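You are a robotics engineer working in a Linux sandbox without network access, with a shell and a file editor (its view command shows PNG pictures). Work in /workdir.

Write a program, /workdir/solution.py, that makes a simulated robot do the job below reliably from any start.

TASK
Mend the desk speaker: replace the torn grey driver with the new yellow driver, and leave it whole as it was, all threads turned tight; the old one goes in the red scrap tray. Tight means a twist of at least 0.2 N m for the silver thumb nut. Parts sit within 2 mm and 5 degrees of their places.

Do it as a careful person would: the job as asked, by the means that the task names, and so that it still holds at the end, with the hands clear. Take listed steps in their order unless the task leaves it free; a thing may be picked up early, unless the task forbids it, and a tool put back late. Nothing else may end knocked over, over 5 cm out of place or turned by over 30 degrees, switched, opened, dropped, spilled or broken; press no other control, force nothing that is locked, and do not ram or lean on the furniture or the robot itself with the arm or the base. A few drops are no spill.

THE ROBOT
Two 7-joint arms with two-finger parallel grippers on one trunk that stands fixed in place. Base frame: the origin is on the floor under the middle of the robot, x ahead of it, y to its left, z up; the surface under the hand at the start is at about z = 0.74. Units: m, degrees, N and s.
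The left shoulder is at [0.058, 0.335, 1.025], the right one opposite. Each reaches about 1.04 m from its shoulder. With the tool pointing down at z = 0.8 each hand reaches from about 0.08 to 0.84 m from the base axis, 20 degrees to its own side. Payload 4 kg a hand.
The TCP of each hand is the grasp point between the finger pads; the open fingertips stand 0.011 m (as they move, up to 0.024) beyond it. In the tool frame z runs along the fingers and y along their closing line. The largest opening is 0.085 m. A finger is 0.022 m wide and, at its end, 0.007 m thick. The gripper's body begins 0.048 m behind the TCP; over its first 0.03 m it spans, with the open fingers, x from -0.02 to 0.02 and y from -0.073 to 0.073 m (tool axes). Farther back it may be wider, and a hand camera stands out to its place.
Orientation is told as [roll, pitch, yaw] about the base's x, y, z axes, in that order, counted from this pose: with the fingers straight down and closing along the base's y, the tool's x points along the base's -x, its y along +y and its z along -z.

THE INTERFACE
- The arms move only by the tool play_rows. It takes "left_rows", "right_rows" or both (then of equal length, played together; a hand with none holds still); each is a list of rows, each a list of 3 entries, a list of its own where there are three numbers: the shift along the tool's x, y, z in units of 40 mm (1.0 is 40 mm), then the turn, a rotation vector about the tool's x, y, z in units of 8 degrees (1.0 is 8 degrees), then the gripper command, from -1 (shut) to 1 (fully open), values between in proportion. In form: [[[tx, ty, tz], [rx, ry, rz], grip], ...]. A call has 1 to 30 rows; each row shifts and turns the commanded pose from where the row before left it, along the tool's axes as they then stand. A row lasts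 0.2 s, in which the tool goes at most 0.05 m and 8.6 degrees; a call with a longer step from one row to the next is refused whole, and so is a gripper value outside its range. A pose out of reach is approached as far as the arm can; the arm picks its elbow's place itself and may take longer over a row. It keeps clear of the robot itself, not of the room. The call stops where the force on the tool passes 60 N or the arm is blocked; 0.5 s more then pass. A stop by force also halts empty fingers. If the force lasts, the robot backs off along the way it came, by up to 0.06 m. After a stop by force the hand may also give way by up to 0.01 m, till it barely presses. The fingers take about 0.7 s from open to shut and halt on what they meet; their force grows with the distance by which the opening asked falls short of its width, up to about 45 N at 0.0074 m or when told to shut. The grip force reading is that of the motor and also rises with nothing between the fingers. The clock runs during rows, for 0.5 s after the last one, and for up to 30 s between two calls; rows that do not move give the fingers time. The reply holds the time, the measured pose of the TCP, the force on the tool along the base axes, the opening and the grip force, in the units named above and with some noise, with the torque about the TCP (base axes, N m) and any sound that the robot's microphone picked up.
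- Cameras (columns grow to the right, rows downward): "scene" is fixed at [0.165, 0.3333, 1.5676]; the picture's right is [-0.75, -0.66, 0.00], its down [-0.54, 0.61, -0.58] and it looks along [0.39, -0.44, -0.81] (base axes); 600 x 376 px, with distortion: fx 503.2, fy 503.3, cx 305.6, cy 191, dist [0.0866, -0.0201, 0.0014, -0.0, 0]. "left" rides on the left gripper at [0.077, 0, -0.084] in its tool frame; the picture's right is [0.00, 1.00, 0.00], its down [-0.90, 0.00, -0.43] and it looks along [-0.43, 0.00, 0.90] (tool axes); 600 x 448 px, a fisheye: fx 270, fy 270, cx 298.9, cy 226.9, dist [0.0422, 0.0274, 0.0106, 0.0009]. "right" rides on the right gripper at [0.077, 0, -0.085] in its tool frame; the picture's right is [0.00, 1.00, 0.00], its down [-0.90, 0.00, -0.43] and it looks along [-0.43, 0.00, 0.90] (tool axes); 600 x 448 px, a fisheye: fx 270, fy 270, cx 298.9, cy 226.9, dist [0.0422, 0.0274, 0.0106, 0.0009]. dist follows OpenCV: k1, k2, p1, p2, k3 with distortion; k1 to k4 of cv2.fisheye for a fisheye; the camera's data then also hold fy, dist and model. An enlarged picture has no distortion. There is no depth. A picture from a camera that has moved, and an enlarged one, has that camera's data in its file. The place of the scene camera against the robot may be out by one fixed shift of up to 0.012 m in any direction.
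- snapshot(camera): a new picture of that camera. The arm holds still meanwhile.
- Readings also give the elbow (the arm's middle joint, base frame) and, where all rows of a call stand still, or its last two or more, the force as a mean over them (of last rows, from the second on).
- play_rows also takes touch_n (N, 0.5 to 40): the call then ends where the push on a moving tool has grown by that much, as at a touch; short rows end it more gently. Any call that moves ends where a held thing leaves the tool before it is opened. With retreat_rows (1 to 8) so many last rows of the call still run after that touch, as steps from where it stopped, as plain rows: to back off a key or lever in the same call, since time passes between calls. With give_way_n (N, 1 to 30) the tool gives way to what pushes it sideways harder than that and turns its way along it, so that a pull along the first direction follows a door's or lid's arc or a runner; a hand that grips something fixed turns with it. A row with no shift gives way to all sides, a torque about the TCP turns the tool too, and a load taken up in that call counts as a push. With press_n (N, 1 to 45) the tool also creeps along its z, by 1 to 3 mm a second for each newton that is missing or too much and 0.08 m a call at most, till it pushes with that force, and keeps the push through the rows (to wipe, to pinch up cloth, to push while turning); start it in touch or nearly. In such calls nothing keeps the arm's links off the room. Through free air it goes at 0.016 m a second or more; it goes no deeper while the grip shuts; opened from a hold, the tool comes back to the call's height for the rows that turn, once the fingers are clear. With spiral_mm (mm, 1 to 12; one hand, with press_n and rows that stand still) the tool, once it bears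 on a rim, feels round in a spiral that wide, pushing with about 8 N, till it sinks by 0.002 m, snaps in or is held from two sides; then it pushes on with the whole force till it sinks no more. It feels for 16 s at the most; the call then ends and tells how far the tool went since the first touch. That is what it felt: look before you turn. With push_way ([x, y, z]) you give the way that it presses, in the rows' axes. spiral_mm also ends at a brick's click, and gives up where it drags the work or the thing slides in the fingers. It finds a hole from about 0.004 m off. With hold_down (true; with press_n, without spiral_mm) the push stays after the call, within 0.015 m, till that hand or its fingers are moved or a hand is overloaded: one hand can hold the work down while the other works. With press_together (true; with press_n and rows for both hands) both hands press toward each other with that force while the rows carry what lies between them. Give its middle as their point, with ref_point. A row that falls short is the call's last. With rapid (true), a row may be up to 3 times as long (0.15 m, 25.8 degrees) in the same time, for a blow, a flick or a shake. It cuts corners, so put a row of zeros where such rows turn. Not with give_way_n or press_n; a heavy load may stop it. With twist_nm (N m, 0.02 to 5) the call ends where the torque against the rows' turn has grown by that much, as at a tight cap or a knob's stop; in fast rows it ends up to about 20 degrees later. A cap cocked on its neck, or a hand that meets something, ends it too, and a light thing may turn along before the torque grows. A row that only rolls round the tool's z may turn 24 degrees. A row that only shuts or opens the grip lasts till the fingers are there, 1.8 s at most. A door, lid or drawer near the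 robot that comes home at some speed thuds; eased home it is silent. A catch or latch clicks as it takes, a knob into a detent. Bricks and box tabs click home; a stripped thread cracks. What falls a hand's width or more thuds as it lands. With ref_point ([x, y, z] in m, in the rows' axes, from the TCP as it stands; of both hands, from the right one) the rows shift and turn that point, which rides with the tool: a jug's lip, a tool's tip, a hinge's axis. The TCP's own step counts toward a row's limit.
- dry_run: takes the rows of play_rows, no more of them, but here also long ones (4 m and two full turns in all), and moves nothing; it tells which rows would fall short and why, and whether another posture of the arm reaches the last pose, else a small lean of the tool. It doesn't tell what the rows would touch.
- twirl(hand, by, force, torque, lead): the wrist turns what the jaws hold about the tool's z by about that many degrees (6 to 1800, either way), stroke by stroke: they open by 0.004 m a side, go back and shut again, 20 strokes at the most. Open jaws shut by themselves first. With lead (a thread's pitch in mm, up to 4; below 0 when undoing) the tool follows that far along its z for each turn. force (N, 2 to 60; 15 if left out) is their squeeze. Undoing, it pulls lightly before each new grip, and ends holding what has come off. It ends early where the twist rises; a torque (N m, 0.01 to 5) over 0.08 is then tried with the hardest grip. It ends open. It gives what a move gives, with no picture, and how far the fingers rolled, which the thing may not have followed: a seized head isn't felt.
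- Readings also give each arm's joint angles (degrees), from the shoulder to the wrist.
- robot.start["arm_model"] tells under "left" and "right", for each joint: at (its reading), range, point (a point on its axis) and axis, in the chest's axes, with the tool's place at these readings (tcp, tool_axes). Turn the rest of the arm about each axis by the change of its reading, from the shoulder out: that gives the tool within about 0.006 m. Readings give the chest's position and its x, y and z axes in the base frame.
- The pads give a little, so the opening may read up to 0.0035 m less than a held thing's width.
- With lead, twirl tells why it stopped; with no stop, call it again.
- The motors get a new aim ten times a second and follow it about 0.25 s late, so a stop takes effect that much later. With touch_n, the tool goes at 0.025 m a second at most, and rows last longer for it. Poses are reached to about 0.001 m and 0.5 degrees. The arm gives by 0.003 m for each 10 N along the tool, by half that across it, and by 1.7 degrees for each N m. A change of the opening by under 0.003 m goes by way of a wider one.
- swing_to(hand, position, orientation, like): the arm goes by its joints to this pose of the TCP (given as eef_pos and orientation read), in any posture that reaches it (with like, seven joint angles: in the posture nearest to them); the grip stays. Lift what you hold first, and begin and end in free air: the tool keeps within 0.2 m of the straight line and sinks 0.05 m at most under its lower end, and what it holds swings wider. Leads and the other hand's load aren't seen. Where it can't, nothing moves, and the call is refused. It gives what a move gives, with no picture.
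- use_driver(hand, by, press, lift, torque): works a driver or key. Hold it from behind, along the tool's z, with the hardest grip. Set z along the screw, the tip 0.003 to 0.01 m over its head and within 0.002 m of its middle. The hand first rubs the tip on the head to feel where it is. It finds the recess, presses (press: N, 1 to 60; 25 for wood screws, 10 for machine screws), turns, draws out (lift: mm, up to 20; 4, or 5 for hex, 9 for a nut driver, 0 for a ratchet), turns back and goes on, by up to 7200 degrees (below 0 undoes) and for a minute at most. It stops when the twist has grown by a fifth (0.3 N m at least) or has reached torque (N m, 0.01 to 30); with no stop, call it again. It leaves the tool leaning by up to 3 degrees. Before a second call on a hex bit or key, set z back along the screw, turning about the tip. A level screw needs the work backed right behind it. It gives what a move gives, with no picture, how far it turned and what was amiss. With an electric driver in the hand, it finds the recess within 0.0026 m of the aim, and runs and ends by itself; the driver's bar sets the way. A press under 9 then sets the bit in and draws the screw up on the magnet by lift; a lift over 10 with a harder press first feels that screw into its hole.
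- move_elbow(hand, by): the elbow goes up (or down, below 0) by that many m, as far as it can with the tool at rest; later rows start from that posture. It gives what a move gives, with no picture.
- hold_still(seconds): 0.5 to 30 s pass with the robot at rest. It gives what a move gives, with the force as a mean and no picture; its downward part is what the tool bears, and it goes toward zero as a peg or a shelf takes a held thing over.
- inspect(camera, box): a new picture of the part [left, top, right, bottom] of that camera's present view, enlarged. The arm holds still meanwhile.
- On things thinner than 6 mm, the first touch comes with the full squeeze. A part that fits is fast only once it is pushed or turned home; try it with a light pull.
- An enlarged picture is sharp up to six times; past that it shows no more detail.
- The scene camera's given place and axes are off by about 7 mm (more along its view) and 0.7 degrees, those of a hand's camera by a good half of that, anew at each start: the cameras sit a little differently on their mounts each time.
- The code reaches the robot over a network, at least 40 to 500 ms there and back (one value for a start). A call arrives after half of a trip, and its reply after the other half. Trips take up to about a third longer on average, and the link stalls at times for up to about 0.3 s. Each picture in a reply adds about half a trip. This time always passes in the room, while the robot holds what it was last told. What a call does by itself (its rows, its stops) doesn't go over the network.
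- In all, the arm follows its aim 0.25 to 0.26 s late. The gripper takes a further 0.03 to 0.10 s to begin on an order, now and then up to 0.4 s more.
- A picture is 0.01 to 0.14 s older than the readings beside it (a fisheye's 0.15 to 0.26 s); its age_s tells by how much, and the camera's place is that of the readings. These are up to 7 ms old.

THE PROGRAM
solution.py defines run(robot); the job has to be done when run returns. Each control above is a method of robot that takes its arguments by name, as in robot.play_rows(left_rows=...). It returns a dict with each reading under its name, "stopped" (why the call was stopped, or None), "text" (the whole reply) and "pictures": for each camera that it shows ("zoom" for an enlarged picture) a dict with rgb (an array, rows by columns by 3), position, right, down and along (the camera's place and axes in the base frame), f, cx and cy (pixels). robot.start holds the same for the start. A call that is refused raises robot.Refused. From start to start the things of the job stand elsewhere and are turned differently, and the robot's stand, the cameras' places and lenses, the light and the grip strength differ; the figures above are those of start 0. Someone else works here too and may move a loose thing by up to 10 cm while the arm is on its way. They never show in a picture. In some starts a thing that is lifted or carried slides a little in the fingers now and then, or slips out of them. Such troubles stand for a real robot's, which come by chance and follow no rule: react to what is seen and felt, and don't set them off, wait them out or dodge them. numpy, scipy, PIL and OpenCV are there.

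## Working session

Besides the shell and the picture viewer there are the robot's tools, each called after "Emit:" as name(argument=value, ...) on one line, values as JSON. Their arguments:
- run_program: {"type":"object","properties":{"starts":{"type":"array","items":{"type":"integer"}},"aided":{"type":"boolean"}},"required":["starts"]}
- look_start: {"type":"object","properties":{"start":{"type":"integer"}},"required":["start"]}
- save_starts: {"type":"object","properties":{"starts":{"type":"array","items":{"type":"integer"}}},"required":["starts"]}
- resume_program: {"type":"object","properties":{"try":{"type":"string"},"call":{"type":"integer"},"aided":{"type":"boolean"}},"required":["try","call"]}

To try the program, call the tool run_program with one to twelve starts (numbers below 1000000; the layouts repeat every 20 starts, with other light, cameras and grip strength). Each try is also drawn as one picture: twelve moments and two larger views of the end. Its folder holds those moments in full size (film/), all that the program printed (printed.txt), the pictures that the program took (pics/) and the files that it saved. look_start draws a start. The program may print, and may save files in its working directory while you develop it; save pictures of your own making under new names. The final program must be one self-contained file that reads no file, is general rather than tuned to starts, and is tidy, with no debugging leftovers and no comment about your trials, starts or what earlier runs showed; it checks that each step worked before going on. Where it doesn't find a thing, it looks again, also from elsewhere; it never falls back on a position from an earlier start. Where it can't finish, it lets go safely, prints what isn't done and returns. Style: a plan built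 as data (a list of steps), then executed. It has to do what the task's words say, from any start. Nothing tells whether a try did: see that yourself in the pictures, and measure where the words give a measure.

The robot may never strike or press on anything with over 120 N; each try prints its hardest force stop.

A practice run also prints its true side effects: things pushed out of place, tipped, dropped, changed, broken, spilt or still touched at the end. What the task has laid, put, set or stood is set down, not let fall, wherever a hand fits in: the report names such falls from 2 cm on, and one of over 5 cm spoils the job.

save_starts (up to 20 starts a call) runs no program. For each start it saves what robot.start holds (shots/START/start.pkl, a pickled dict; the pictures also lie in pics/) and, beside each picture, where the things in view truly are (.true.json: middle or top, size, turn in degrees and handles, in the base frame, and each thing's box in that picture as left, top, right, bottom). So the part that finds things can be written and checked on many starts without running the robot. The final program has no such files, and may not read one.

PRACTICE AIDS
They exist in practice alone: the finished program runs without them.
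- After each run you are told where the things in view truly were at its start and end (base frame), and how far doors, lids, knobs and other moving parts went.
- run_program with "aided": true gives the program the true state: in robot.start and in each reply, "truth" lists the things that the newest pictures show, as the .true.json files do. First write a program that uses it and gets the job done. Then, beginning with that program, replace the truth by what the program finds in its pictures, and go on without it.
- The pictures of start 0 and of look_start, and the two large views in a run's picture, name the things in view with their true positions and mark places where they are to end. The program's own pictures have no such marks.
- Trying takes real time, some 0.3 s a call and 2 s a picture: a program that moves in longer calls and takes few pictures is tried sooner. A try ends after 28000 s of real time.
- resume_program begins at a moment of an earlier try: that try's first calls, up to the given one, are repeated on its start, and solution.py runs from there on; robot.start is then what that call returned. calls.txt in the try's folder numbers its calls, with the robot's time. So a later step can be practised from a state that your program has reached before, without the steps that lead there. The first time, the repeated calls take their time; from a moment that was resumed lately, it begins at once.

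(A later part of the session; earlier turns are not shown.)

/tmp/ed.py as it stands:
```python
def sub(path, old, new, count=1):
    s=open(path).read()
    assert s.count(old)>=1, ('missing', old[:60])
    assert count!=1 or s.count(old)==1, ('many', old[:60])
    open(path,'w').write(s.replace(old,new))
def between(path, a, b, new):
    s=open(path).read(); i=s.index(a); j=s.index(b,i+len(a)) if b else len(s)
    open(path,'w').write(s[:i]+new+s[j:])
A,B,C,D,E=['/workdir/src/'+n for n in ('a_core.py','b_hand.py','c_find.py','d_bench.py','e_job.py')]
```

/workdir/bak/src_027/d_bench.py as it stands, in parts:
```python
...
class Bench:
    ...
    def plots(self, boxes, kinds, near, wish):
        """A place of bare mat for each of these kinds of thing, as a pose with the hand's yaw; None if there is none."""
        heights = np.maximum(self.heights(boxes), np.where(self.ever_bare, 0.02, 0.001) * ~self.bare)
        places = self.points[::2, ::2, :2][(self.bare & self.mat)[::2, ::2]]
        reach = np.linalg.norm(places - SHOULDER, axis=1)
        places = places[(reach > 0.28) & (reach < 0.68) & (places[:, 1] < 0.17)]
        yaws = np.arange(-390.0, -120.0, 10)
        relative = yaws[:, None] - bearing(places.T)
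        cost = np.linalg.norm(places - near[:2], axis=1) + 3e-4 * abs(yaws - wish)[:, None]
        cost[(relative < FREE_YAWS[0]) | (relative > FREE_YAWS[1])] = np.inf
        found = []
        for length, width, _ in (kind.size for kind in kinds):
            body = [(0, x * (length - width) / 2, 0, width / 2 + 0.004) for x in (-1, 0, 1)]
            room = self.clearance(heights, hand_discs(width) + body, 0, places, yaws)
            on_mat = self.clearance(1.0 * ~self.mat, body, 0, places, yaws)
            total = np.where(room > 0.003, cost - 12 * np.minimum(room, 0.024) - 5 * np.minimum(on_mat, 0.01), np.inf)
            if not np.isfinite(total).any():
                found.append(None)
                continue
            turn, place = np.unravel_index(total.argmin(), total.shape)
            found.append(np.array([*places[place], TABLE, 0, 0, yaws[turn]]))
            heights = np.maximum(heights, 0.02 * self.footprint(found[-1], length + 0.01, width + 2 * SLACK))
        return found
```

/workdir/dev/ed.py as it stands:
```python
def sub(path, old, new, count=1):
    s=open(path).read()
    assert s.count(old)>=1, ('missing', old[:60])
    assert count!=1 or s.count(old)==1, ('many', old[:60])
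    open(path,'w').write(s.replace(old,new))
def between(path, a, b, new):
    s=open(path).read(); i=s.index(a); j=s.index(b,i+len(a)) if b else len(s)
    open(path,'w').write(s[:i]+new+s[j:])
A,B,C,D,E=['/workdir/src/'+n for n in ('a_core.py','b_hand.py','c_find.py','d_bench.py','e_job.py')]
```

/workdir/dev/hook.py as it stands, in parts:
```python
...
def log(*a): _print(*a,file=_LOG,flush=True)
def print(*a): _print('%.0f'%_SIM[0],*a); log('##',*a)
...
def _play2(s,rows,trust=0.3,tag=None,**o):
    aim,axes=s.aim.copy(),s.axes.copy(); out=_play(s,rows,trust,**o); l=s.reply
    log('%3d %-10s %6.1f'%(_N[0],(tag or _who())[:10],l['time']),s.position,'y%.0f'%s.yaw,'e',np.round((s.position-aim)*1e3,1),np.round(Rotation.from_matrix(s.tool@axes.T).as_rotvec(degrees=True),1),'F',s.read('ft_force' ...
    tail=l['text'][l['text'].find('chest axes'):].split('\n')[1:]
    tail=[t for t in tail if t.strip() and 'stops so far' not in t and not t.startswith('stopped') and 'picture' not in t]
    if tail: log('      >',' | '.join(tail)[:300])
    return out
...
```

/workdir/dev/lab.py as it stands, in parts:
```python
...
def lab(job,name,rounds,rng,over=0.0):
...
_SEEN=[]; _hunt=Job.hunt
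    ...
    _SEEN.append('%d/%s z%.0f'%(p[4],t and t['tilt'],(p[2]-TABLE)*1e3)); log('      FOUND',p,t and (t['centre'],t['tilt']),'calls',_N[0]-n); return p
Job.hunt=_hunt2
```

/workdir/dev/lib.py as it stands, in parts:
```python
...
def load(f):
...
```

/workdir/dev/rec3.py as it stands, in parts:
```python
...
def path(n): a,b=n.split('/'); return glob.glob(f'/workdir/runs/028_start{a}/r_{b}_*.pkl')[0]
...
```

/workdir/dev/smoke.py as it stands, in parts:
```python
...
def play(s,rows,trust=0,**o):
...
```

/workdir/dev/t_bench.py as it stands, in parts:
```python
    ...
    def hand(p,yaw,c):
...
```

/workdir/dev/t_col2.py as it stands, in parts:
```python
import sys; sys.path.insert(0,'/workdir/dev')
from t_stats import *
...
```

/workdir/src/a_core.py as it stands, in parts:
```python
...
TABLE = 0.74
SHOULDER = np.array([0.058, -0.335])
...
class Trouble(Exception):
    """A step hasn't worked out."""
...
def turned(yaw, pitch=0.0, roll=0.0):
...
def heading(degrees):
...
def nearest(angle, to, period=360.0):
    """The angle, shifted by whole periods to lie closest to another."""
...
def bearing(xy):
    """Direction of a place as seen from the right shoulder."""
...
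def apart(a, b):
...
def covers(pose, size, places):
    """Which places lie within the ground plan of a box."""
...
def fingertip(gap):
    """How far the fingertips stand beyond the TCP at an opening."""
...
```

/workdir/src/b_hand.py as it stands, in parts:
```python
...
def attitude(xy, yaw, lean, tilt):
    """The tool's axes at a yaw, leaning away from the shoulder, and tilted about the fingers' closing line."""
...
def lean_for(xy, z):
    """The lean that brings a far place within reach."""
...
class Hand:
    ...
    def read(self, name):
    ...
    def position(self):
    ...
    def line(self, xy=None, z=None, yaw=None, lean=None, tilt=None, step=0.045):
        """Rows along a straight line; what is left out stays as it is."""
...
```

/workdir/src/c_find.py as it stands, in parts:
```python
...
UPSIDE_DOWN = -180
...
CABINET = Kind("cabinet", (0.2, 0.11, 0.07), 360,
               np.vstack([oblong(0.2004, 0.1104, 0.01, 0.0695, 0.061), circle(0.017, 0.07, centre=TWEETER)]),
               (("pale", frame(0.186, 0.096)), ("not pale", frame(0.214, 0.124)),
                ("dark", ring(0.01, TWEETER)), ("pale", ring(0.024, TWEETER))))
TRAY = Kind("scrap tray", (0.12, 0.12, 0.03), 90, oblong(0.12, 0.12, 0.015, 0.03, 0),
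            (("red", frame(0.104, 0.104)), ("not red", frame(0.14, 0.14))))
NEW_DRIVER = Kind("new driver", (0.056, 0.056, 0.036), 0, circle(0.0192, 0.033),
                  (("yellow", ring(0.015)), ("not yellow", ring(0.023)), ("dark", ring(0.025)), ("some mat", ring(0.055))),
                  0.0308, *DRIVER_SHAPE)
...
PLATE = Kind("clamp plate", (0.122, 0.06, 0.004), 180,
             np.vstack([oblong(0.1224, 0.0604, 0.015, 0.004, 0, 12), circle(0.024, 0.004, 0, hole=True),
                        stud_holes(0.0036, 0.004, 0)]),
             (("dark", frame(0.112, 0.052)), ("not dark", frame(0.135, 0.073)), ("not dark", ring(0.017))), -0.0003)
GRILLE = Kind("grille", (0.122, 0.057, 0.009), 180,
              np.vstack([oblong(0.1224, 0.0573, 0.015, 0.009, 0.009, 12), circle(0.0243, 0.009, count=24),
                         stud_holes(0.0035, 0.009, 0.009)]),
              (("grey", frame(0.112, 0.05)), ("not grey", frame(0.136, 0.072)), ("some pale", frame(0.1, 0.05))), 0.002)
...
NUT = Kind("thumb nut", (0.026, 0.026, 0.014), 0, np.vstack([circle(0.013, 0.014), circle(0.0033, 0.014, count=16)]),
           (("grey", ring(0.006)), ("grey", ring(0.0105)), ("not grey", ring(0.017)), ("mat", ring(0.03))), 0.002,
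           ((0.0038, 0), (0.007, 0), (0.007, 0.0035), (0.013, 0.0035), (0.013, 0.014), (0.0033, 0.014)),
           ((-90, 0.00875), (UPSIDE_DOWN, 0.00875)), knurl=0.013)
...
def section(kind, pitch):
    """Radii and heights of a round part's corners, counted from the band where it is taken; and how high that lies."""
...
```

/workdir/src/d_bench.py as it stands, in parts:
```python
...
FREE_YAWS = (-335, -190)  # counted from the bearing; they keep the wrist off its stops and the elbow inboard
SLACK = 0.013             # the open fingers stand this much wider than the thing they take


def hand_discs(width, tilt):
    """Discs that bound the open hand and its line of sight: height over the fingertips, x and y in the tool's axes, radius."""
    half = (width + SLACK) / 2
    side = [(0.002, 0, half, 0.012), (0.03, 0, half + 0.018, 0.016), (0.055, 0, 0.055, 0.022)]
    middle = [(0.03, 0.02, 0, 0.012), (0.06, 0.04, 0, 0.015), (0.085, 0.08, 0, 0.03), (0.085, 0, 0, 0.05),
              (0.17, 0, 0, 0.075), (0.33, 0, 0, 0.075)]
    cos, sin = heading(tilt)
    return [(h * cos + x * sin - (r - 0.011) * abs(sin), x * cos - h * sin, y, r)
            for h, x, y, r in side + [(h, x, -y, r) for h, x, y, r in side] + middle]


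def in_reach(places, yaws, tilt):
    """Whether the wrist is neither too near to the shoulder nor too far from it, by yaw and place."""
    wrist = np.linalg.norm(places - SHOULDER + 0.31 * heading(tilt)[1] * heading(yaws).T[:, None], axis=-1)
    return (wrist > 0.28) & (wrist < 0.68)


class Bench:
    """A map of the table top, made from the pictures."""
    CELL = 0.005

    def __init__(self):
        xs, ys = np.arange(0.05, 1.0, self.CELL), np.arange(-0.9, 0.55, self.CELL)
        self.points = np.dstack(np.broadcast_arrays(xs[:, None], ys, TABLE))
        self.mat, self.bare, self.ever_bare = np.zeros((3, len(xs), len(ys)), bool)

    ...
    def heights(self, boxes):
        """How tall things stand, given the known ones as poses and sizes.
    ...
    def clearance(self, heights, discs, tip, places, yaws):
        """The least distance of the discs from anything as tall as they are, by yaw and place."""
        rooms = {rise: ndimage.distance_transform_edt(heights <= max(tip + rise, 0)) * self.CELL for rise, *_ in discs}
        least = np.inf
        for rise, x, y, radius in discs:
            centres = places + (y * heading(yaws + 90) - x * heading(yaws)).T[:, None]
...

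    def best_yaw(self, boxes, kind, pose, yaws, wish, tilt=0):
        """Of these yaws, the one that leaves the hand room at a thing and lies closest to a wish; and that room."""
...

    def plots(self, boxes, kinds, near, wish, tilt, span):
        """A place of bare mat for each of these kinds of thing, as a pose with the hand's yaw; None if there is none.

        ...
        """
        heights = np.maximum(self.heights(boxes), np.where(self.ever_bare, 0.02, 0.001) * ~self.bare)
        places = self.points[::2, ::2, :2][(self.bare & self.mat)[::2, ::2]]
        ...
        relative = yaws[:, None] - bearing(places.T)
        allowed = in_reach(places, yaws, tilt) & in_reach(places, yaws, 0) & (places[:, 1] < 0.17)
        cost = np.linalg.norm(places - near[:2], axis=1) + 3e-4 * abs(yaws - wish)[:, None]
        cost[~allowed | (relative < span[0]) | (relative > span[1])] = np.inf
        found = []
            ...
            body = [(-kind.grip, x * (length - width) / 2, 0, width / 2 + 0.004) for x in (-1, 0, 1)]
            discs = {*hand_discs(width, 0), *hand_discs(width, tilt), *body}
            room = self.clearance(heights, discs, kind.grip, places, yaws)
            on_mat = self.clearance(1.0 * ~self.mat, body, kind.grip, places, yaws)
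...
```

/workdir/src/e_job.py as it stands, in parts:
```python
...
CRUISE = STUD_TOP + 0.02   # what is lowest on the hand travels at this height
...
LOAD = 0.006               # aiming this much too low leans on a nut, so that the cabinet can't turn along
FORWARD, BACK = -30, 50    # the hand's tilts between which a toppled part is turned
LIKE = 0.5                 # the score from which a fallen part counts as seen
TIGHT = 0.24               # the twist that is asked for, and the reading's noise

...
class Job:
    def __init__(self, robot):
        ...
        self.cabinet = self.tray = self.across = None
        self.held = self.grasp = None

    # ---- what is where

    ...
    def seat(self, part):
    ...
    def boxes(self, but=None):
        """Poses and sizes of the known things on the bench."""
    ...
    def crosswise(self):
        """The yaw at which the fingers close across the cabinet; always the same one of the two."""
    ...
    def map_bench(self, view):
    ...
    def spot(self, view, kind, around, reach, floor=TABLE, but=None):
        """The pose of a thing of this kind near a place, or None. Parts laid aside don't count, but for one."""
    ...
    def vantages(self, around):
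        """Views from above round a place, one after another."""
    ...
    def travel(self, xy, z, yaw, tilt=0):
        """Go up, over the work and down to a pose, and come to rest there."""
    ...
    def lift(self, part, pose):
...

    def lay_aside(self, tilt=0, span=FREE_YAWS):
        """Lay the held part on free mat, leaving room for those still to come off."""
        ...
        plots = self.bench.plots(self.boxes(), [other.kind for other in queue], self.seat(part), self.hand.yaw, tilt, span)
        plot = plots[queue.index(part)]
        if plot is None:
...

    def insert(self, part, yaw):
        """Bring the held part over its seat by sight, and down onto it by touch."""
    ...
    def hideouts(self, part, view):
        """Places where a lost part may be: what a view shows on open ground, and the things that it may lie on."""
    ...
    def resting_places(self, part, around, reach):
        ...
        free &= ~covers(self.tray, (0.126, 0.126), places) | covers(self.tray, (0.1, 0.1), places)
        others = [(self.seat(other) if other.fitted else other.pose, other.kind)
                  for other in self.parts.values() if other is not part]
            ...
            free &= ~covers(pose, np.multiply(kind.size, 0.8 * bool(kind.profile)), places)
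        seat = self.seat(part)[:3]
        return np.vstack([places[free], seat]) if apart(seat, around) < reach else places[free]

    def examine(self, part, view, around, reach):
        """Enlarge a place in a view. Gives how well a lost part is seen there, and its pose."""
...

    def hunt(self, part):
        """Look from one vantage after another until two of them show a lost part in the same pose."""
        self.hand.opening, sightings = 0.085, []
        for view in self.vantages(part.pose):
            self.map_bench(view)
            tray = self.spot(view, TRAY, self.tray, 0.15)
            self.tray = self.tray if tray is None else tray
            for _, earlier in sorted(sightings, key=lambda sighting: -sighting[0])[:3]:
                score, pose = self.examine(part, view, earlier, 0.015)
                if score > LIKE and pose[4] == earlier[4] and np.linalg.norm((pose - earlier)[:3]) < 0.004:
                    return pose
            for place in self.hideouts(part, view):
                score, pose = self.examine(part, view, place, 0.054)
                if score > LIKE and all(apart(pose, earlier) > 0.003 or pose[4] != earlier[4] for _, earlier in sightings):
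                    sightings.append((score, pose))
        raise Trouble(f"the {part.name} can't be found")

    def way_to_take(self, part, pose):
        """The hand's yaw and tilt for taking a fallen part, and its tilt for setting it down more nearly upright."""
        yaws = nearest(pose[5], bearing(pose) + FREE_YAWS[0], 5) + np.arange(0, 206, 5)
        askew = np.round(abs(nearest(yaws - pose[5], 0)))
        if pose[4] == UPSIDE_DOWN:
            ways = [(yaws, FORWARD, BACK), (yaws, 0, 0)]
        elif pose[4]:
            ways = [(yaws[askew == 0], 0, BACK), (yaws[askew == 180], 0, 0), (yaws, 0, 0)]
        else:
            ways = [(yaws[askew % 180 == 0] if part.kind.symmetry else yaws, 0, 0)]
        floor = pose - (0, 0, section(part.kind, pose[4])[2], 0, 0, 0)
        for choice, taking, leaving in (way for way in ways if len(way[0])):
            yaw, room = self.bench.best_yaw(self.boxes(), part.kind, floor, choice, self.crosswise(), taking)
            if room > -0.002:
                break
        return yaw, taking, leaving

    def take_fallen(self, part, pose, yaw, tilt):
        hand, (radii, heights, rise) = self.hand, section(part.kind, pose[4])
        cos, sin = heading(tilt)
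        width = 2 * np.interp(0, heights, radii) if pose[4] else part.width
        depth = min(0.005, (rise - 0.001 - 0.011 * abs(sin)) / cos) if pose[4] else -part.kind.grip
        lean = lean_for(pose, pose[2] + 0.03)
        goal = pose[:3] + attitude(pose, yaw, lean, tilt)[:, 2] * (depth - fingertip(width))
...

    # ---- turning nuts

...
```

```bash
cd /workdir; cat > /tmp/e6.py <<'E'
import sys; sys.path.insert(0,'/workdir/dev')
from ed import *
sub(D,'''SLACK = 0.013             # the open fingers stand this much wider than the thing they take
''','''SLACK = 0.013             # the open fingers stand this much wider than the thing they take
FORWARD, BACK = -30, 50   # the hand's utmost tilts near the table
DODGE = 12                # the tilt away from a wall


def sidestep(tilt):
    """How far along the tool's x the fingers stand off a thing's middle, to keep clear of a wall."""
    return -0.004 * np.sign(tilt) if abs(tilt) == DODGE else 0.0
''')
sub(D,'''    return [(h * cos + x * sin - (r - 0.011) * abs(sin), x * cos - h * sin, y, r)''','''    return [(h * cos + x * sin - (r - 0.011) * abs(sin), x * cos - h * sin + sidestep(tilt), y, r)''')
between(D,'def in_reach(','class Bench','''def in_reach(places, yaws, tilt):
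    """Whether the wrist is neither too near to the shoulder nor too far, nor tilted out to the wall, by yaw and place."""
    wrist = places - SHOULDER + 0.31 * heading(tilt)[1] * heading(yaws).T[:, None]
    distance, outward = np.linalg.norm(wrist, axis=-1), np.minimum(places[:, 1] - SHOULDER[1], 0.07) - wrist[..., 1]
    return (distance > 0.28) & (distance < 0.68) & (outward < 0.01)


''')
sub(D,'''        rooms = {rise: ndimage.distance_transform_edt(heights <= max(tip + rise, 0)) * self.CELL for rise, *_ in discs}
''','''        def room(free):
            return (ndimage.distance_transform_edt(free) - ndimage.distance_transform_edt(~free)) * self.CELL

        rooms = {rise: room(heights <= max(tip + rise, 0)) for rise in {disc[0] for disc in discs}}
''')
between(D,'    def plots(','        heights = np.maximum(self.heights(boxes), np.where','''    def plots(self, boxes, kinds, near, wish, tilts):
        """A place of bare mat for each of these kinds of thing, as a pose with the hand's yaw; None if there is none.

        The hand can take each of these tilts there.
        """
''')
sub(D,'''        allowed = in_reach(places, yaws, tilt) & in_reach(places, yaws, 0) & (places[:, 1] < 0.17)
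''','''        allowed = np.all([in_reach(places, yaws, tilt) for tilt in tilts], 0) & (places[:, 1] < 0.17)
''')
sub(D,"(relative < span[0]) | (relative > span[1])","(relative < FREE_YAWS[0]) | (relative > FREE_YAWS[1])")
sub(D,'''            discs = {*hand_discs(width, 0), *hand_discs(width, tilt), *body}
''','''            discs = [disc for tilt in tilts for disc in hand_discs(width, tilt)] + body
''')
sub(E,'''FORWARD, BACK = -30, 50    # the hand's tilts between which a toppled part is turned
''','')
sub(E,'''LIKE = 0.5                 # the score from which a fallen part counts as seen
''','''LIKELY, SURE = 0.5, 0.7    # scores from which a fallen part counts as seen
''')
between(E,'    def lay_aside(','        plot = plots[','''    def lay_aside(self, tilt=0, later_tilt=0):
        """Lay the held part on free mat, leaving room to take it again and for those still to come off."""
        part = self.held
        queue = [other for other in self.parts.values()
                 if other is part or other.fitted and other.kind in (PLATE, GRILLE) and not part.lost]
        plots = self.bench.plots(self.boxes(), [other.kind for other in queue], self.seat(part), self.hand.yaw,
                                 {0, tilt, later_tilt})
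''')
between(E,'        others = [(self.seat(other) if other.fitted','        seat = self.seat(part)[:3]','''        others = [(self.seat(other) if other.fitted else other.pose, other.kind.size)
                  for other in self.parts.values() if other is not part]
        for pose, size in [(self.cabinet, CABINET.size), (self.tray, (0.12, 0.12, 0.004)), *others]:
            if size[1] > part.width:
                places[:, 2] = np.maximum(places[:, 2], (pose[2] + size[2]) * covers(pose, size, places))
            else:
                free &= ~covers(pose, np.multiply(size, 0.8), places)
''')
between(E,'    def hunt(','    # ---- turning nuts','''    def hunt(self, part):
        """Look from one vantage after another for a lost part; two of them have to show it in the same pose."""
        def same(pose, other):
            return pose[4] == other[4] and np.linalg.norm((pose - other)[:3]) < 0.004

        self.hand.opening, sightings, best = 0.085, [], (LIKELY, None)
        for view in self.vantages(part.pose):
            self.map_bench(view)
            tray = self.spot(view, TRAY, self.tray, 0.15)
            self.tray = self.tray if tray is None else tray
            for first, earlier in sorted(sightings, key=lambda sighting: -sighting[0])[:3]:
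                score, pose = self.examine(part, view, earlier, 0.015)
                if score > LIKELY and same(pose, earlier) and (first + score) / 2 > best[0]:
                    best = (first + score) / 2, pose
                if best[0] > SURE:
                    return best[1]
            for place in self.hideouts(part, view):
                score, pose = self.examine(part, view, place, 0.054)
                if score > LIKELY and len(self.tried_yaws(pose)) < 2 and not any(same(pose, seen) for _, seen in sightings):
                    sightings.append((score, pose))
        if best[1] is None:
            raise Trouble(f"the {part.name} can't be found")
        return best[1]

    def tried_yaws(self, pose):
        """The yaws at which the hand has failed to take something at a place."""
        return [yaw for place, yaw in self.misses if apart(place, pose) < 0.005]

    def way_to_take(self, part, pose):
        """The hand's yaw and tilt for taking a fallen part, and its tilt for setting it down more nearly upright."""
        yaws = nearest(pose[5], bearing(pose) + FREE_YAWS[0], 5) + np.arange(0, 206, 5)
        for tried in self.tried_yaws(pose):
            yaws = yaws[abs(yaws - tried) > 20]
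        askew = np.round(abs(nearest(yaws - pose[5], 0)))
        square = yaws[askew % 180 == 0]
        if pose[4] == UPSIDE_DOWN:
            turns, moves = [(yaws, FORWARD, BACK)], [yaws]
        elif pose[4]:
            turns = [(yaws[askew == 0], 0, BACK), (yaws[askew == 180], BACK + FORWARD, FORWARD)]
            moves = [square, yaws[askew % 180 == 90]]
        else:
            turns, moves = [], [square if part.kind.symmetry else yaws]
        floor, ways = pose - (0, 0, section(part.kind, pose[4])[2], 0, 0, 0), []
        for choice, taking, leaving in turns + [(move, tilt, tilt) for move in moves for tilt in (0, DODGE, -DODGE)]:
            if len(choice):
                yaw, room = self.bench.best_yaw(self.boxes(), part.kind, floor, choice, self.crosswise(), taking)
                ways.append((min(room, 0.003), yaw, taking, leaving))
        if not ways:
            raise Trouble(f"the fingers can't get at the {part.name}")
        return max(ways, key=lambda way: way[0])[1:]

    def take_fallen(self, part, pose, yaw, tilt):
        """Take a part round its band, as deep as the ground allows."""
        hand, (radii, heights, rise) = self.hand, section(part.kind, pose[4])
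        band = 0.0 if pose[4] else part.kind.grip + 0.004
        width = 2 * np.interp(0, heights, radii) if pose[4] else part.width
        cos, sin = heading(tilt)
        depth = min(0.004, (rise + band - 0.0007 - (0.011 + abs(sidestep(tilt))) * abs(sin)) / cos)
        lean = lean_for(pose, pose[2] + 0.03)
        goal = pose[:3] + (0, 0, band) + attitude(pose, yaw, lean, tilt) @ (sidestep(tilt), 0, depth - fingertip(width))
        endwise = pose[4] % 180 and abs(nearest(yaw - pose[5], 0, 180)) > 45
        hand.opening = min(0.085, width + SLACK + 0.01 * bool(endwise))
        self.travel(goal, CRUISE + 0.024, yaw)
        self.misses.append((pose, yaw))
        stop = hand.play(hand.line(goal, goal[2], lean=lean, tilt=tilt, step=0.005), touch_n=6)
        if stop and hand.position[2] > goal[2] + 0.006:
            raise Trouble(f"the fingers met something over the {part.name}")
        self.lift(part, pose)
        self.misses.clear()

    def retrieve(self, part):
        """Find a lost part and lay it upright on the mat, turning it a part of the way at a time."""
        for _ in range(8):
            pose = self.hunt(part)
            if not pose[4] and np.linalg.norm((pose - self.seat(part))[:3]) < 0.003:
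                part.fitted, part.lost, part.pose = True, False, None
                return
            yaw, taking, leaving = self.way_to_take(part, pose)
            self.take_fallen(part, pose, yaw, taking)
            self.lay_aside(leaving, FORWARD if pose[4] == UPSIDE_DOWN and taking == leaving else 0)
            if not pose[4]:
                part.lost = False
                return
        raise Trouble(f"the {part.name} doesn't come upright")

''')
sub(E,'''        self.held = self.grasp = None
''','''        self.held = self.grasp = None
        self.misses = []
''')
H='/workdir/dev/hook.py'
sub(H,"'stops so far' not in t and","'so far' not in t and")
sub('/workdir/dev/lab.py',"Job.hunt=_hunt2\n","""Job.hunt=_hunt2
_way=Job.way_to_take
def _way2(s,part,pose):
    w=_way(s,part,pose); _SEEN[-1]+=' %d>%d'%w[1:]; log('      WAY',w); return w
Job.way_to_take=_way2
""")
E
python3 /tmp/e6.py; cd dev; python3 smoke.py 'new driver' r | uniq | tail -2; python3 - <<'E'
from lib import *
exec(compile(open('/workdir/src/e_job.py').read(),'e_job','exec'))
R='/workdir/runs/030_start17/'
S=pickle.load(open(sorted(glob.glob(R+'s_*.pkl'))[-1],'rb'))
class Fake: start=load(glob.glob(R+'z_003_*')[0]).extra['last']
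job=Job(Fake()); job.mount,job.cabinet,job.tray=S['mount'],S['cabinet'],S['tray']; job.bench.mat,job.bench.bare,job.bench.ever_bare=S['bench']
job.parts['new driver'].pose=np.array([.55,-.04,TABLE,0,0,0]); print(job.cabinet)
for name,pitch,r in (('inner nut',-180,.013),('inner nut',-90,.013),('inner washer',0,.01),('old driver',-180,.028),('old driver',-68.6,.028)):
  p=job.parts[name]; out=[]
  for a,b in ((0,-1),(.023,-1),(0,1),(-.07,1),(1,0),(-1,0)):
    loc=np.array([a*(.1+r),0]) if abs(a)==1 else np.array([a,b*(.055+r)])
    pose=np.array([*(job.cabinet[:2]+turned(job.cabinet[5])[:2,:2]@loc),TABLE+section(p.kind,pitch)[2],0,pitch,job.cabinet[5]+ (90 if a==0 else 0)])
    y,t,l=job.way_to_take(p,pose); floor=pose*1; floor[2]=TABLE
    out.append('%d %d>%d r%.0f'%(nearest(y-job.cabinet[5],0),t,l,1e3*job.bench.best_yaw(job.boxes(),p.kind,floor,np.array([y]),0,t)[1]))
  print(name,pitch,out)
for tilts in ({0},{0,50},{0,-30},{0,12,-30},{0,-12,-30}):
  t=time.time(); print(tilts,[job.bench.plots(job.boxes(),[k],job.cabinet,-250,tilts)[0] for k in (NUT,NEW_DRIVER)],'%.1f'%(time.time()-t))
E
```

```text
the new driver doesn't come upright
59.2146270275116Traceback (most recent call last):
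  File "<stdin>", line 5, in <module>
  File "<stdin>", line 5, in Fake
IndexError: list index out of range
```

```bash
cd /workdir && ls && wc -l src/*.py && cat build.sh && cat src/a_core.py
```

```text
__pycache__
bak
build.sh
dev
pics
runs
shots
solution.py
src
start0
  205 src/a_core.py
  108 src/b_hand.py
  167 src/c_find.py
  139 src/d_bench.py
  732 src/e_job.py
 1351 total
#!/bin/sh
# usage: build.sh [extra files]; with no files the plain program is built
cd /workdir && cat src/[a-e]_*.py "$@" > solution.py && python3 -m py_compile solution.py && wc -l solution.py
"""Mend the desk speaker: take it apart, swap the driver and screw it together again."""
from copy import copy
from dataclasses import dataclass

import cv2
import numpy as np
from scipy import ndimage
from scipy.spatial.transform import Rotation

TABLE = 0.74
SHOULDER = np.array([0.058, -0.335])
TOOL_DOWN = np.diag([-1.0, 1.0, -1.0])
LENS = np.array([0.077, 0.0, -0.0855])  # the hand camera's place in the tool's axes


class Trouble(Exception):
    """A step hasn't worked out."""


# ---------------------------------------------------------------- geometry
# A pose is x, y, z of the middle of a thing's underside, then its roll, pitch and yaw.

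def turned(yaw, pitch=0.0, roll=0.0):
    return Rotation.from_euler("xyz", [roll, pitch, yaw], degrees=True).as_matrix()


def heading(degrees):
    return np.array([np.cos(np.radians(degrees)), np.sin(np.radians(degrees))])


def nearest(angle, to, period=360.0):
    """The angle, shifted by whole periods to lie closest to another."""
    return to + (angle - to + period / 2) % period - period / 2


def bearing(xy):
    """Direction of a place as seen from the right shoulder."""
    return np.degrees(np.arctan2(xy[1] - SHOULDER[1], xy[0] - SHOULDER[0]))


def apart(a, b):
    return np.hypot(a[0] - b[0], a[1] - b[1])


def placed(points, pose):
    """Points of a thing in the base frame."""
    return points @ turned(pose[5], pose[4], pose[3]).T + pose[:3]


def covers(pose, size, places):
    """Which places lie within the ground plan of a box."""
    local = abs((places[..., :2] - pose[:2]) @ turned(pose[5])[:2, :2])
    return (local[..., 0] < size[0] / 2) & (local[..., 1] < size[1] / 2)


def fingertip(gap):
    """How far the fingertips stand beyond the TCP at an opening."""
    return np.interp(gap, [0, 0.024, 0.04, 0.058, 0.07, 0.085], [0.024, 0.0238, 0.0224, 0.0194, 0.0162, 0.0109])


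# ---------------------------------------------------------------- outlines

def circle(radius, top, bottom=None, centre=(0, 0), hole=False, count=48):
    """Outline points as rows of x, y, normal x, normal y, top height, bottom height."""
    normal = heading(np.arange(count) * 360 / count).T
    heights = np.tile([top, top if bottom is None else bottom], (count, 1))
    return np.hstack([normal * radius + centre, -normal if hole else normal, heights])


def oblong(length, width, corner, top, bottom, count=24):
    rows = []
    for sign in (1, -1):
        for t in np.linspace(-1, 1, count):
            rows.append([sign * length / 2, t * (width / 2 - corner), sign, 0, top, bottom])
            rows.append([t * (length / 2 - corner), sign * width / 2, 0, sign, top, bottom])
    return np.array(rows)


# ---------------------------------------------------------------- pictures

class View:
    """A picture of the hand camera, with the hand as it then stood.

    A mount is how the camera is off its nominal place: a shift and three turns in its own axes.
    """

    def __init__(self, picture, tcp, tool, gap):
        self.data, self.tcp, self.tool, self.gap = picture, tcp, tool, gap
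        self.rgb = cv2.GaussianBlur(picture["rgb"].astype(np.float32), (0, 0), 0.8)
        self.hidden = np.zeros(self.rgb.shape[:2], np.uint8)
        self.position = tcp + tool @ LENS
        self.axes = Rotation.from_matrix(np.column_stack([picture[k] for k in ("right", "down", "along")])).as_matrix()

    def eye(self, mount):
        return self.position + self.axes @ mount[:3]

    def project(self, points, mount):
        d = self.data
        local = (points - self.eye(mount)) @ (self.axes @ turned(mount[5], mount[4], mount[3]))
        if d.get("model") == "fisheye":
            radius = np.maximum(np.hypot(local[..., 0], local[..., 1]), 1e-9)
            angle = np.arctan2(radius, local[..., 2])
            scale = angle * np.polyval([*d["dist"][::-1], 1], angle ** 2) / radius
        else:
            scale = 1 / np.maximum(local[..., 2], 1e-3)
        return local[..., :2] * scale[..., None] * [d["f"], d.get("fy", d["f"])] + [d["cx"], d["cy"]]

    def without(self, boxes, mount):
        """This view, leaving out what lies behind some boxes, each given as a pose and a size."""
        view, steps = copy(self), np.linspace(-0.5, 0.5, 5)
        view.hidden = self.hidden.copy()
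        for pose, size in boxes:
            box = np.stack(np.meshgrid(steps, steps, [0, 1]), -1).reshape(-1, 3) * size
            pixels = np.clip(self.project(placed(box, pose), mount), -3000, 3000)
            cv2.fillConvexPoly(view.hidden, cv2.convexHull(pixels.astype(np.int32)), 1)
        return view

    def shows(self, points, mount):
        """Which points lie in the picture and are neither hidden nor behind the hand."""
        pixels = self.project(points, mount)
        inside = np.clip(pixels, 4, np.array(self.rgb.shape[1::-1]) - 5)
        seen = (inside == pixels).all(-1) & (self.hidden[inside[..., 1].astype(int), inside[..., 0].astype(int)] == 0)
        if self.data.get("model") == "fisheye":
            seen &= np.linalg.norm(pixels - [self.data["cx"], self.data["cy"]], axis=-1) < 0.95 * self.data["f"]
        eye = (self.eye(mount) - self.tcp) @ self.tool
        ray = (points - self.tcp) @ self.tool - eye
        for face in (0.013, 0.0, -0.013):
            share = (face - eye[0]) / np.minimum(ray[..., 0], -1e-9)
            side = abs(eye[1] + share * ray[..., 1]) - self.gap / 2
            back = fingertip(self.gap) - eye[2] - share * ray[..., 2]
            finger = (back > -0.002) & (side > -0.002) & (side < 0.011 + np.maximum(0.25 * back, 1.6 * back - 0.03))
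            seen &= ~((share < 1) & (finger | (back > fingertip(self.gap) + 0.042)))
        return seen

    def sample(self, pixels):
        pixels = pixels.astype(np.float32)
        return cv2.remap(self.rgb, pixels[..., 0], pixels[..., 1], cv2.INTER_LINEAR, borderMode=cv2.BORDER_REPLICATE)


def trace(view, outline, pose, mount):
    """The points of a silhouette that are in view, their pixels, the directions across it and the pixels per metre."""
    normal = np.column_stack([outline[:, 2:4], np.zeros(len(outline))])
    points = outline[:, [0, 1, 4]]
    eye = (view.eye(mount) - pose[:3]) @ turned(pose[5], pose[4], pose[3])
    points[:, 2] = np.where(((eye - points) * normal).sum(1) > 0, outline[:, 5], outline[:, 4])
    keep = ~np.isnan(points[:, 2])
    points, normal = points[keep], normal[keep]
    keep = view.shows(placed(points, pose), mount)
    points, normal = points[keep], normal[keep]
    if len(points) < 4:
        return None
    pixels = view.project(placed(points, pose), mount)
    tangent = view.project(placed(points + 1e-4 * np.cross([0, 0, 1], normal), pose), mount) - pixels
    length = np.linalg.norm(tangent, axis=1, keepdims=True) + 1e-9
    return points, pixels, tangent[:, ::-1] * [1, -1] / length, np.median(length) / 1e-4


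def find_edges(view, outline, pose, mount, reach):
    """For each outline point in view, the strongest colour step across the silhouette within reach."""
    traced = trace(view, outline, pose, mount)
    if not traced:
        return None
    points, pixels, across, scale = traced
    half = int(np.ceil(2 * reach * scale)) + 3
    steps = np.arange(-half, half + 1) * 0.5
    profile = view.sample(pixels[:, None] + steps[None, :, None] * across[:, None])
    contrast = np.linalg.norm(profile[:, 4:] - profile[:, :-4], axis=2)
    steps = steps[2:-2]
    best = np.clip((contrast * (1 - 0.3 * (steps / steps[-1]) ** 2)).argmax(1), 1, len(steps) - 2)
    before, peak, after = (contrast[np.arange(len(best)), best + k] for k in (-1, 0, 1))
    shift = steps[best] + 0.25 * np.clip((before - after) / np.minimum(before - 2 * peak + after, -1e-6), -2, 2)
    sharp = (peak > 5) & (peak > 0.98 * np.maximum(before, after))
    return points, pixels + shift[:, None] * across, across, sharp, scale


def fit(views, outline, pose, spread, mount, mount_spread=(0,) * 6, reaches=(0.004, 0.002, 0.001)):
    """Lay an outline on the edges in the views.

    The spreads say how far each number of the pose and of the camera's mount may be off.
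    Gives the pose, the mount and the share of the outline that lies on an edge.
    """
    prior = np.array([*pose, *mount], float)
    sigma = np.array([*spread, *mount_spread], float)
    state, free, share = prior.copy(), np.flatnonzero(sigma), 0.0
    for reach in reaches:
        found = [(view, find_edges(view, outline, state[:6], state[6:], reach)) for view in views]
        found = [(view, *edges) for view, edges in found if edges]
        if not found:
            return prior[:6], prior[6:], 0.0

        def misfit(s):
            return np.concatenate([((view.project(placed(points, s[:6]), s[6:]) - pixels) * across).sum(1)
                                   for view, points, pixels, across, _, _ in found])

        sharp = np.concatenate([edges[4] for edges in found])
        width = max(0.35 * reach * np.mean([edges[5] for edges in found]), 0.6)
        miss = misfit(state)
        slope = np.column_stack([(misfit(state + np.eye(12)[k] * sigma[k] * 1e-3) - miss) * 1e3 for k in free])
        offset, step = (state - prior)[free] / sigma[free], np.zeros(len(free))
        for softness in (2, 1.5, 1, 1, 1, 1):
            weight = sharp / (1 + ((miss + slope @ step) / (width * softness)) ** 2) / (2 * width) ** 2
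            step = -np.linalg.solve(slope.T * weight @ slope + np.eye(len(free)), slope.T * weight @ miss + offset)
        state[free] += step * sigma[free]
        share = np.mean(sharp & (abs(misfit(state)) < 1.2))
    return state[:6], state[6:], share
```

```bash
cd /workdir && cat src/b_hand.py
```

```text
# ---------------------------------------------------------------- the hand

def attitude(xy, yaw, lean, tilt):
    """The tool's axes at a yaw, leaning away from the shoulder, and tilted about the fingers' closing line."""
    return turned(bearing(xy), -lean) @ turned(yaw - bearing(xy), tilt) @ TOOL_DOWN


def lean_for(xy, z):
    """The lean that brings a far place within reach."""
    beyond = apart(xy, SHOULDER) - np.sqrt(0.72 ** 2 - (z - 0.705) ** 2)
    return np.degrees(np.arcsin(np.clip(beyond / 0.32, 0, 0.6)))


class Hand:
    """Turns poses into rows, and keeps track of where the arm was last told to be."""

    def __init__(self, robot, side, reply):
        self.robot, self.side, self.reply = robot, side, reply
        self.aim, self.axes, self.opening = self.position, self.tool, self.gap
        self.yaw, self.lean, self.tilt = self.measured_yaw(), 0.0, 0.0

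    def read(self, name):
        return self.reply[f"{self.side}_{name}"]

    @property
    def position(self):
        return np.array(self.read("eef_pos"))

    @property
    def tool(self):
        return turned(*self.read("orientation")[::-1]) @ TOOL_DOWN

    @property
    def gap(self):
        return self.read("finger_gap")

    def measured_yaw(self):
        """The yaw with its whole turns, which the last wrist joint tells."""
        expected = bearing(self.position) - 170 + 1.15 * self.read("joint angles")[6]
        return nearest(self.read("orientation")[2], expected)

    def row(self, aim, axes):
        shift = self.axes.T @ (aim - self.aim) / 0.04
        turn = Rotation.from_matrix(self.axes.T @ axes).as_rotvec(degrees=True) / 8
        self.aim, self.axes = aim, axes
        return [shift.tolist(), turn.tolist(), float(np.clip(self.opening / 0.0425 - 1, -1, 1))]

    def wait(self, count=1, opening=None):
        """Rows that stand still; the first one may work the fingers."""
        if opening is not None:
            self.opening = opening
        return [[[0, 0, 0], [0, 0, 0], self.row(self.aim, self.axes)[2]]] * count

    def line(self, xy=None, z=None, yaw=None, lean=None, tilt=None, step=0.045):
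        """Rows along a straight line; what is left out stays as it is."""
        start = np.array([*self.aim, self.yaw, self.lean, self.tilt])
        wanted = [*(self.aim[:2] if xy is None else xy[:2]), z, yaw, lean, tilt]
        end = np.array([old if new is None else new for old, new in zip(start, wanted)])
        askew = Rotation.from_matrix(self.axes @ attitude(start, *start[3:]).T).as_rotvec()
        turn = np.linalg.norm((end - start)[3:]) + np.degrees(np.linalg.norm(askew)) + max(start[4], end[4]) / 2
        count = int(np.ceil(max(np.linalg.norm(end[:3] - start[:3]) / step, turn / 8, 1)))
        self.yaw, self.lean, self.tilt = end[3:]
        return [self.row(point[:3], Rotation.from_rotvec(askew * left).as_matrix() @ attitude(point, *point[3:]))
                for point, left in zip(np.linspace(start, end, count + 1)[1:], np.linspace(1, 0, count + 1)[1:])]

    def roll(self, yaw, rise=0.0, step=23.5):
        """Rows that only turn the tool about its own axis and follow a thread along it."""
        count = int(np.ceil(max(abs(yaw - self.yaw) / step, 1)))
        spin = Rotation.from_euler("z", (self.yaw - yaw) / count, degrees=True).as_matrix()
        self.yaw = yaw
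        return [self.row(self.aim - self.axes[:, 2] * rise / count, self.axes @ spin) for _ in range(count)]

    def play(self, rows, trust=0.3, **options):
        """Play the rows. Gives the reason why they didn't run to their end, or None."""
        for first in range(0, len(rows), 30):
            self.reply = self.robot.play_rows(**{f"{self.side}_rows": rows[first:first + 30]}, **options)
            if self.reply["stopped"]:
                break
        stop = self.reply["stopped"]
        askew = Rotation.from_matrix(self.tool @ self.axes.T).magnitude() > np.radians(5)
        if not stop and (askew or np.linalg.norm(self.position - self.aim) > 0.012):
            stop = "the arm fell short"
        self.follow(1.0 if stop else trust)
        return stop

    def move(self, rows, **options):
        """Play rows that have to run to their end."""
        stop = self.play(rows, **options)
        if stop:
            raise Trouble(stop)

    def follow(self, trust):
        """Draw the tracked aim toward the measured pose."""
        error = Rotation.from_matrix(self.tool @ self.axes.T).as_rotvec()
        self.aim = self.aim + trust * (self.position - self.aim)
        self.axes = Rotation.from_rotvec(trust * error).as_matrix() @ self.axes
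        if trust == 1.0:
            self.yaw = self.measured_yaw()

    def view(self, box=None):
        """A picture from the hand: the whole fisheye, or an enlarged part of it."""
        if box is None:
            picture = self.robot.snapshot(camera=self.side)["pictures"][self.side]
        else:
            picture = self.robot.inspect(camera=self.side, box=list(box))["pictures"]["zoom"]
        return View(picture, self.position, self.tool, self.gap)
```

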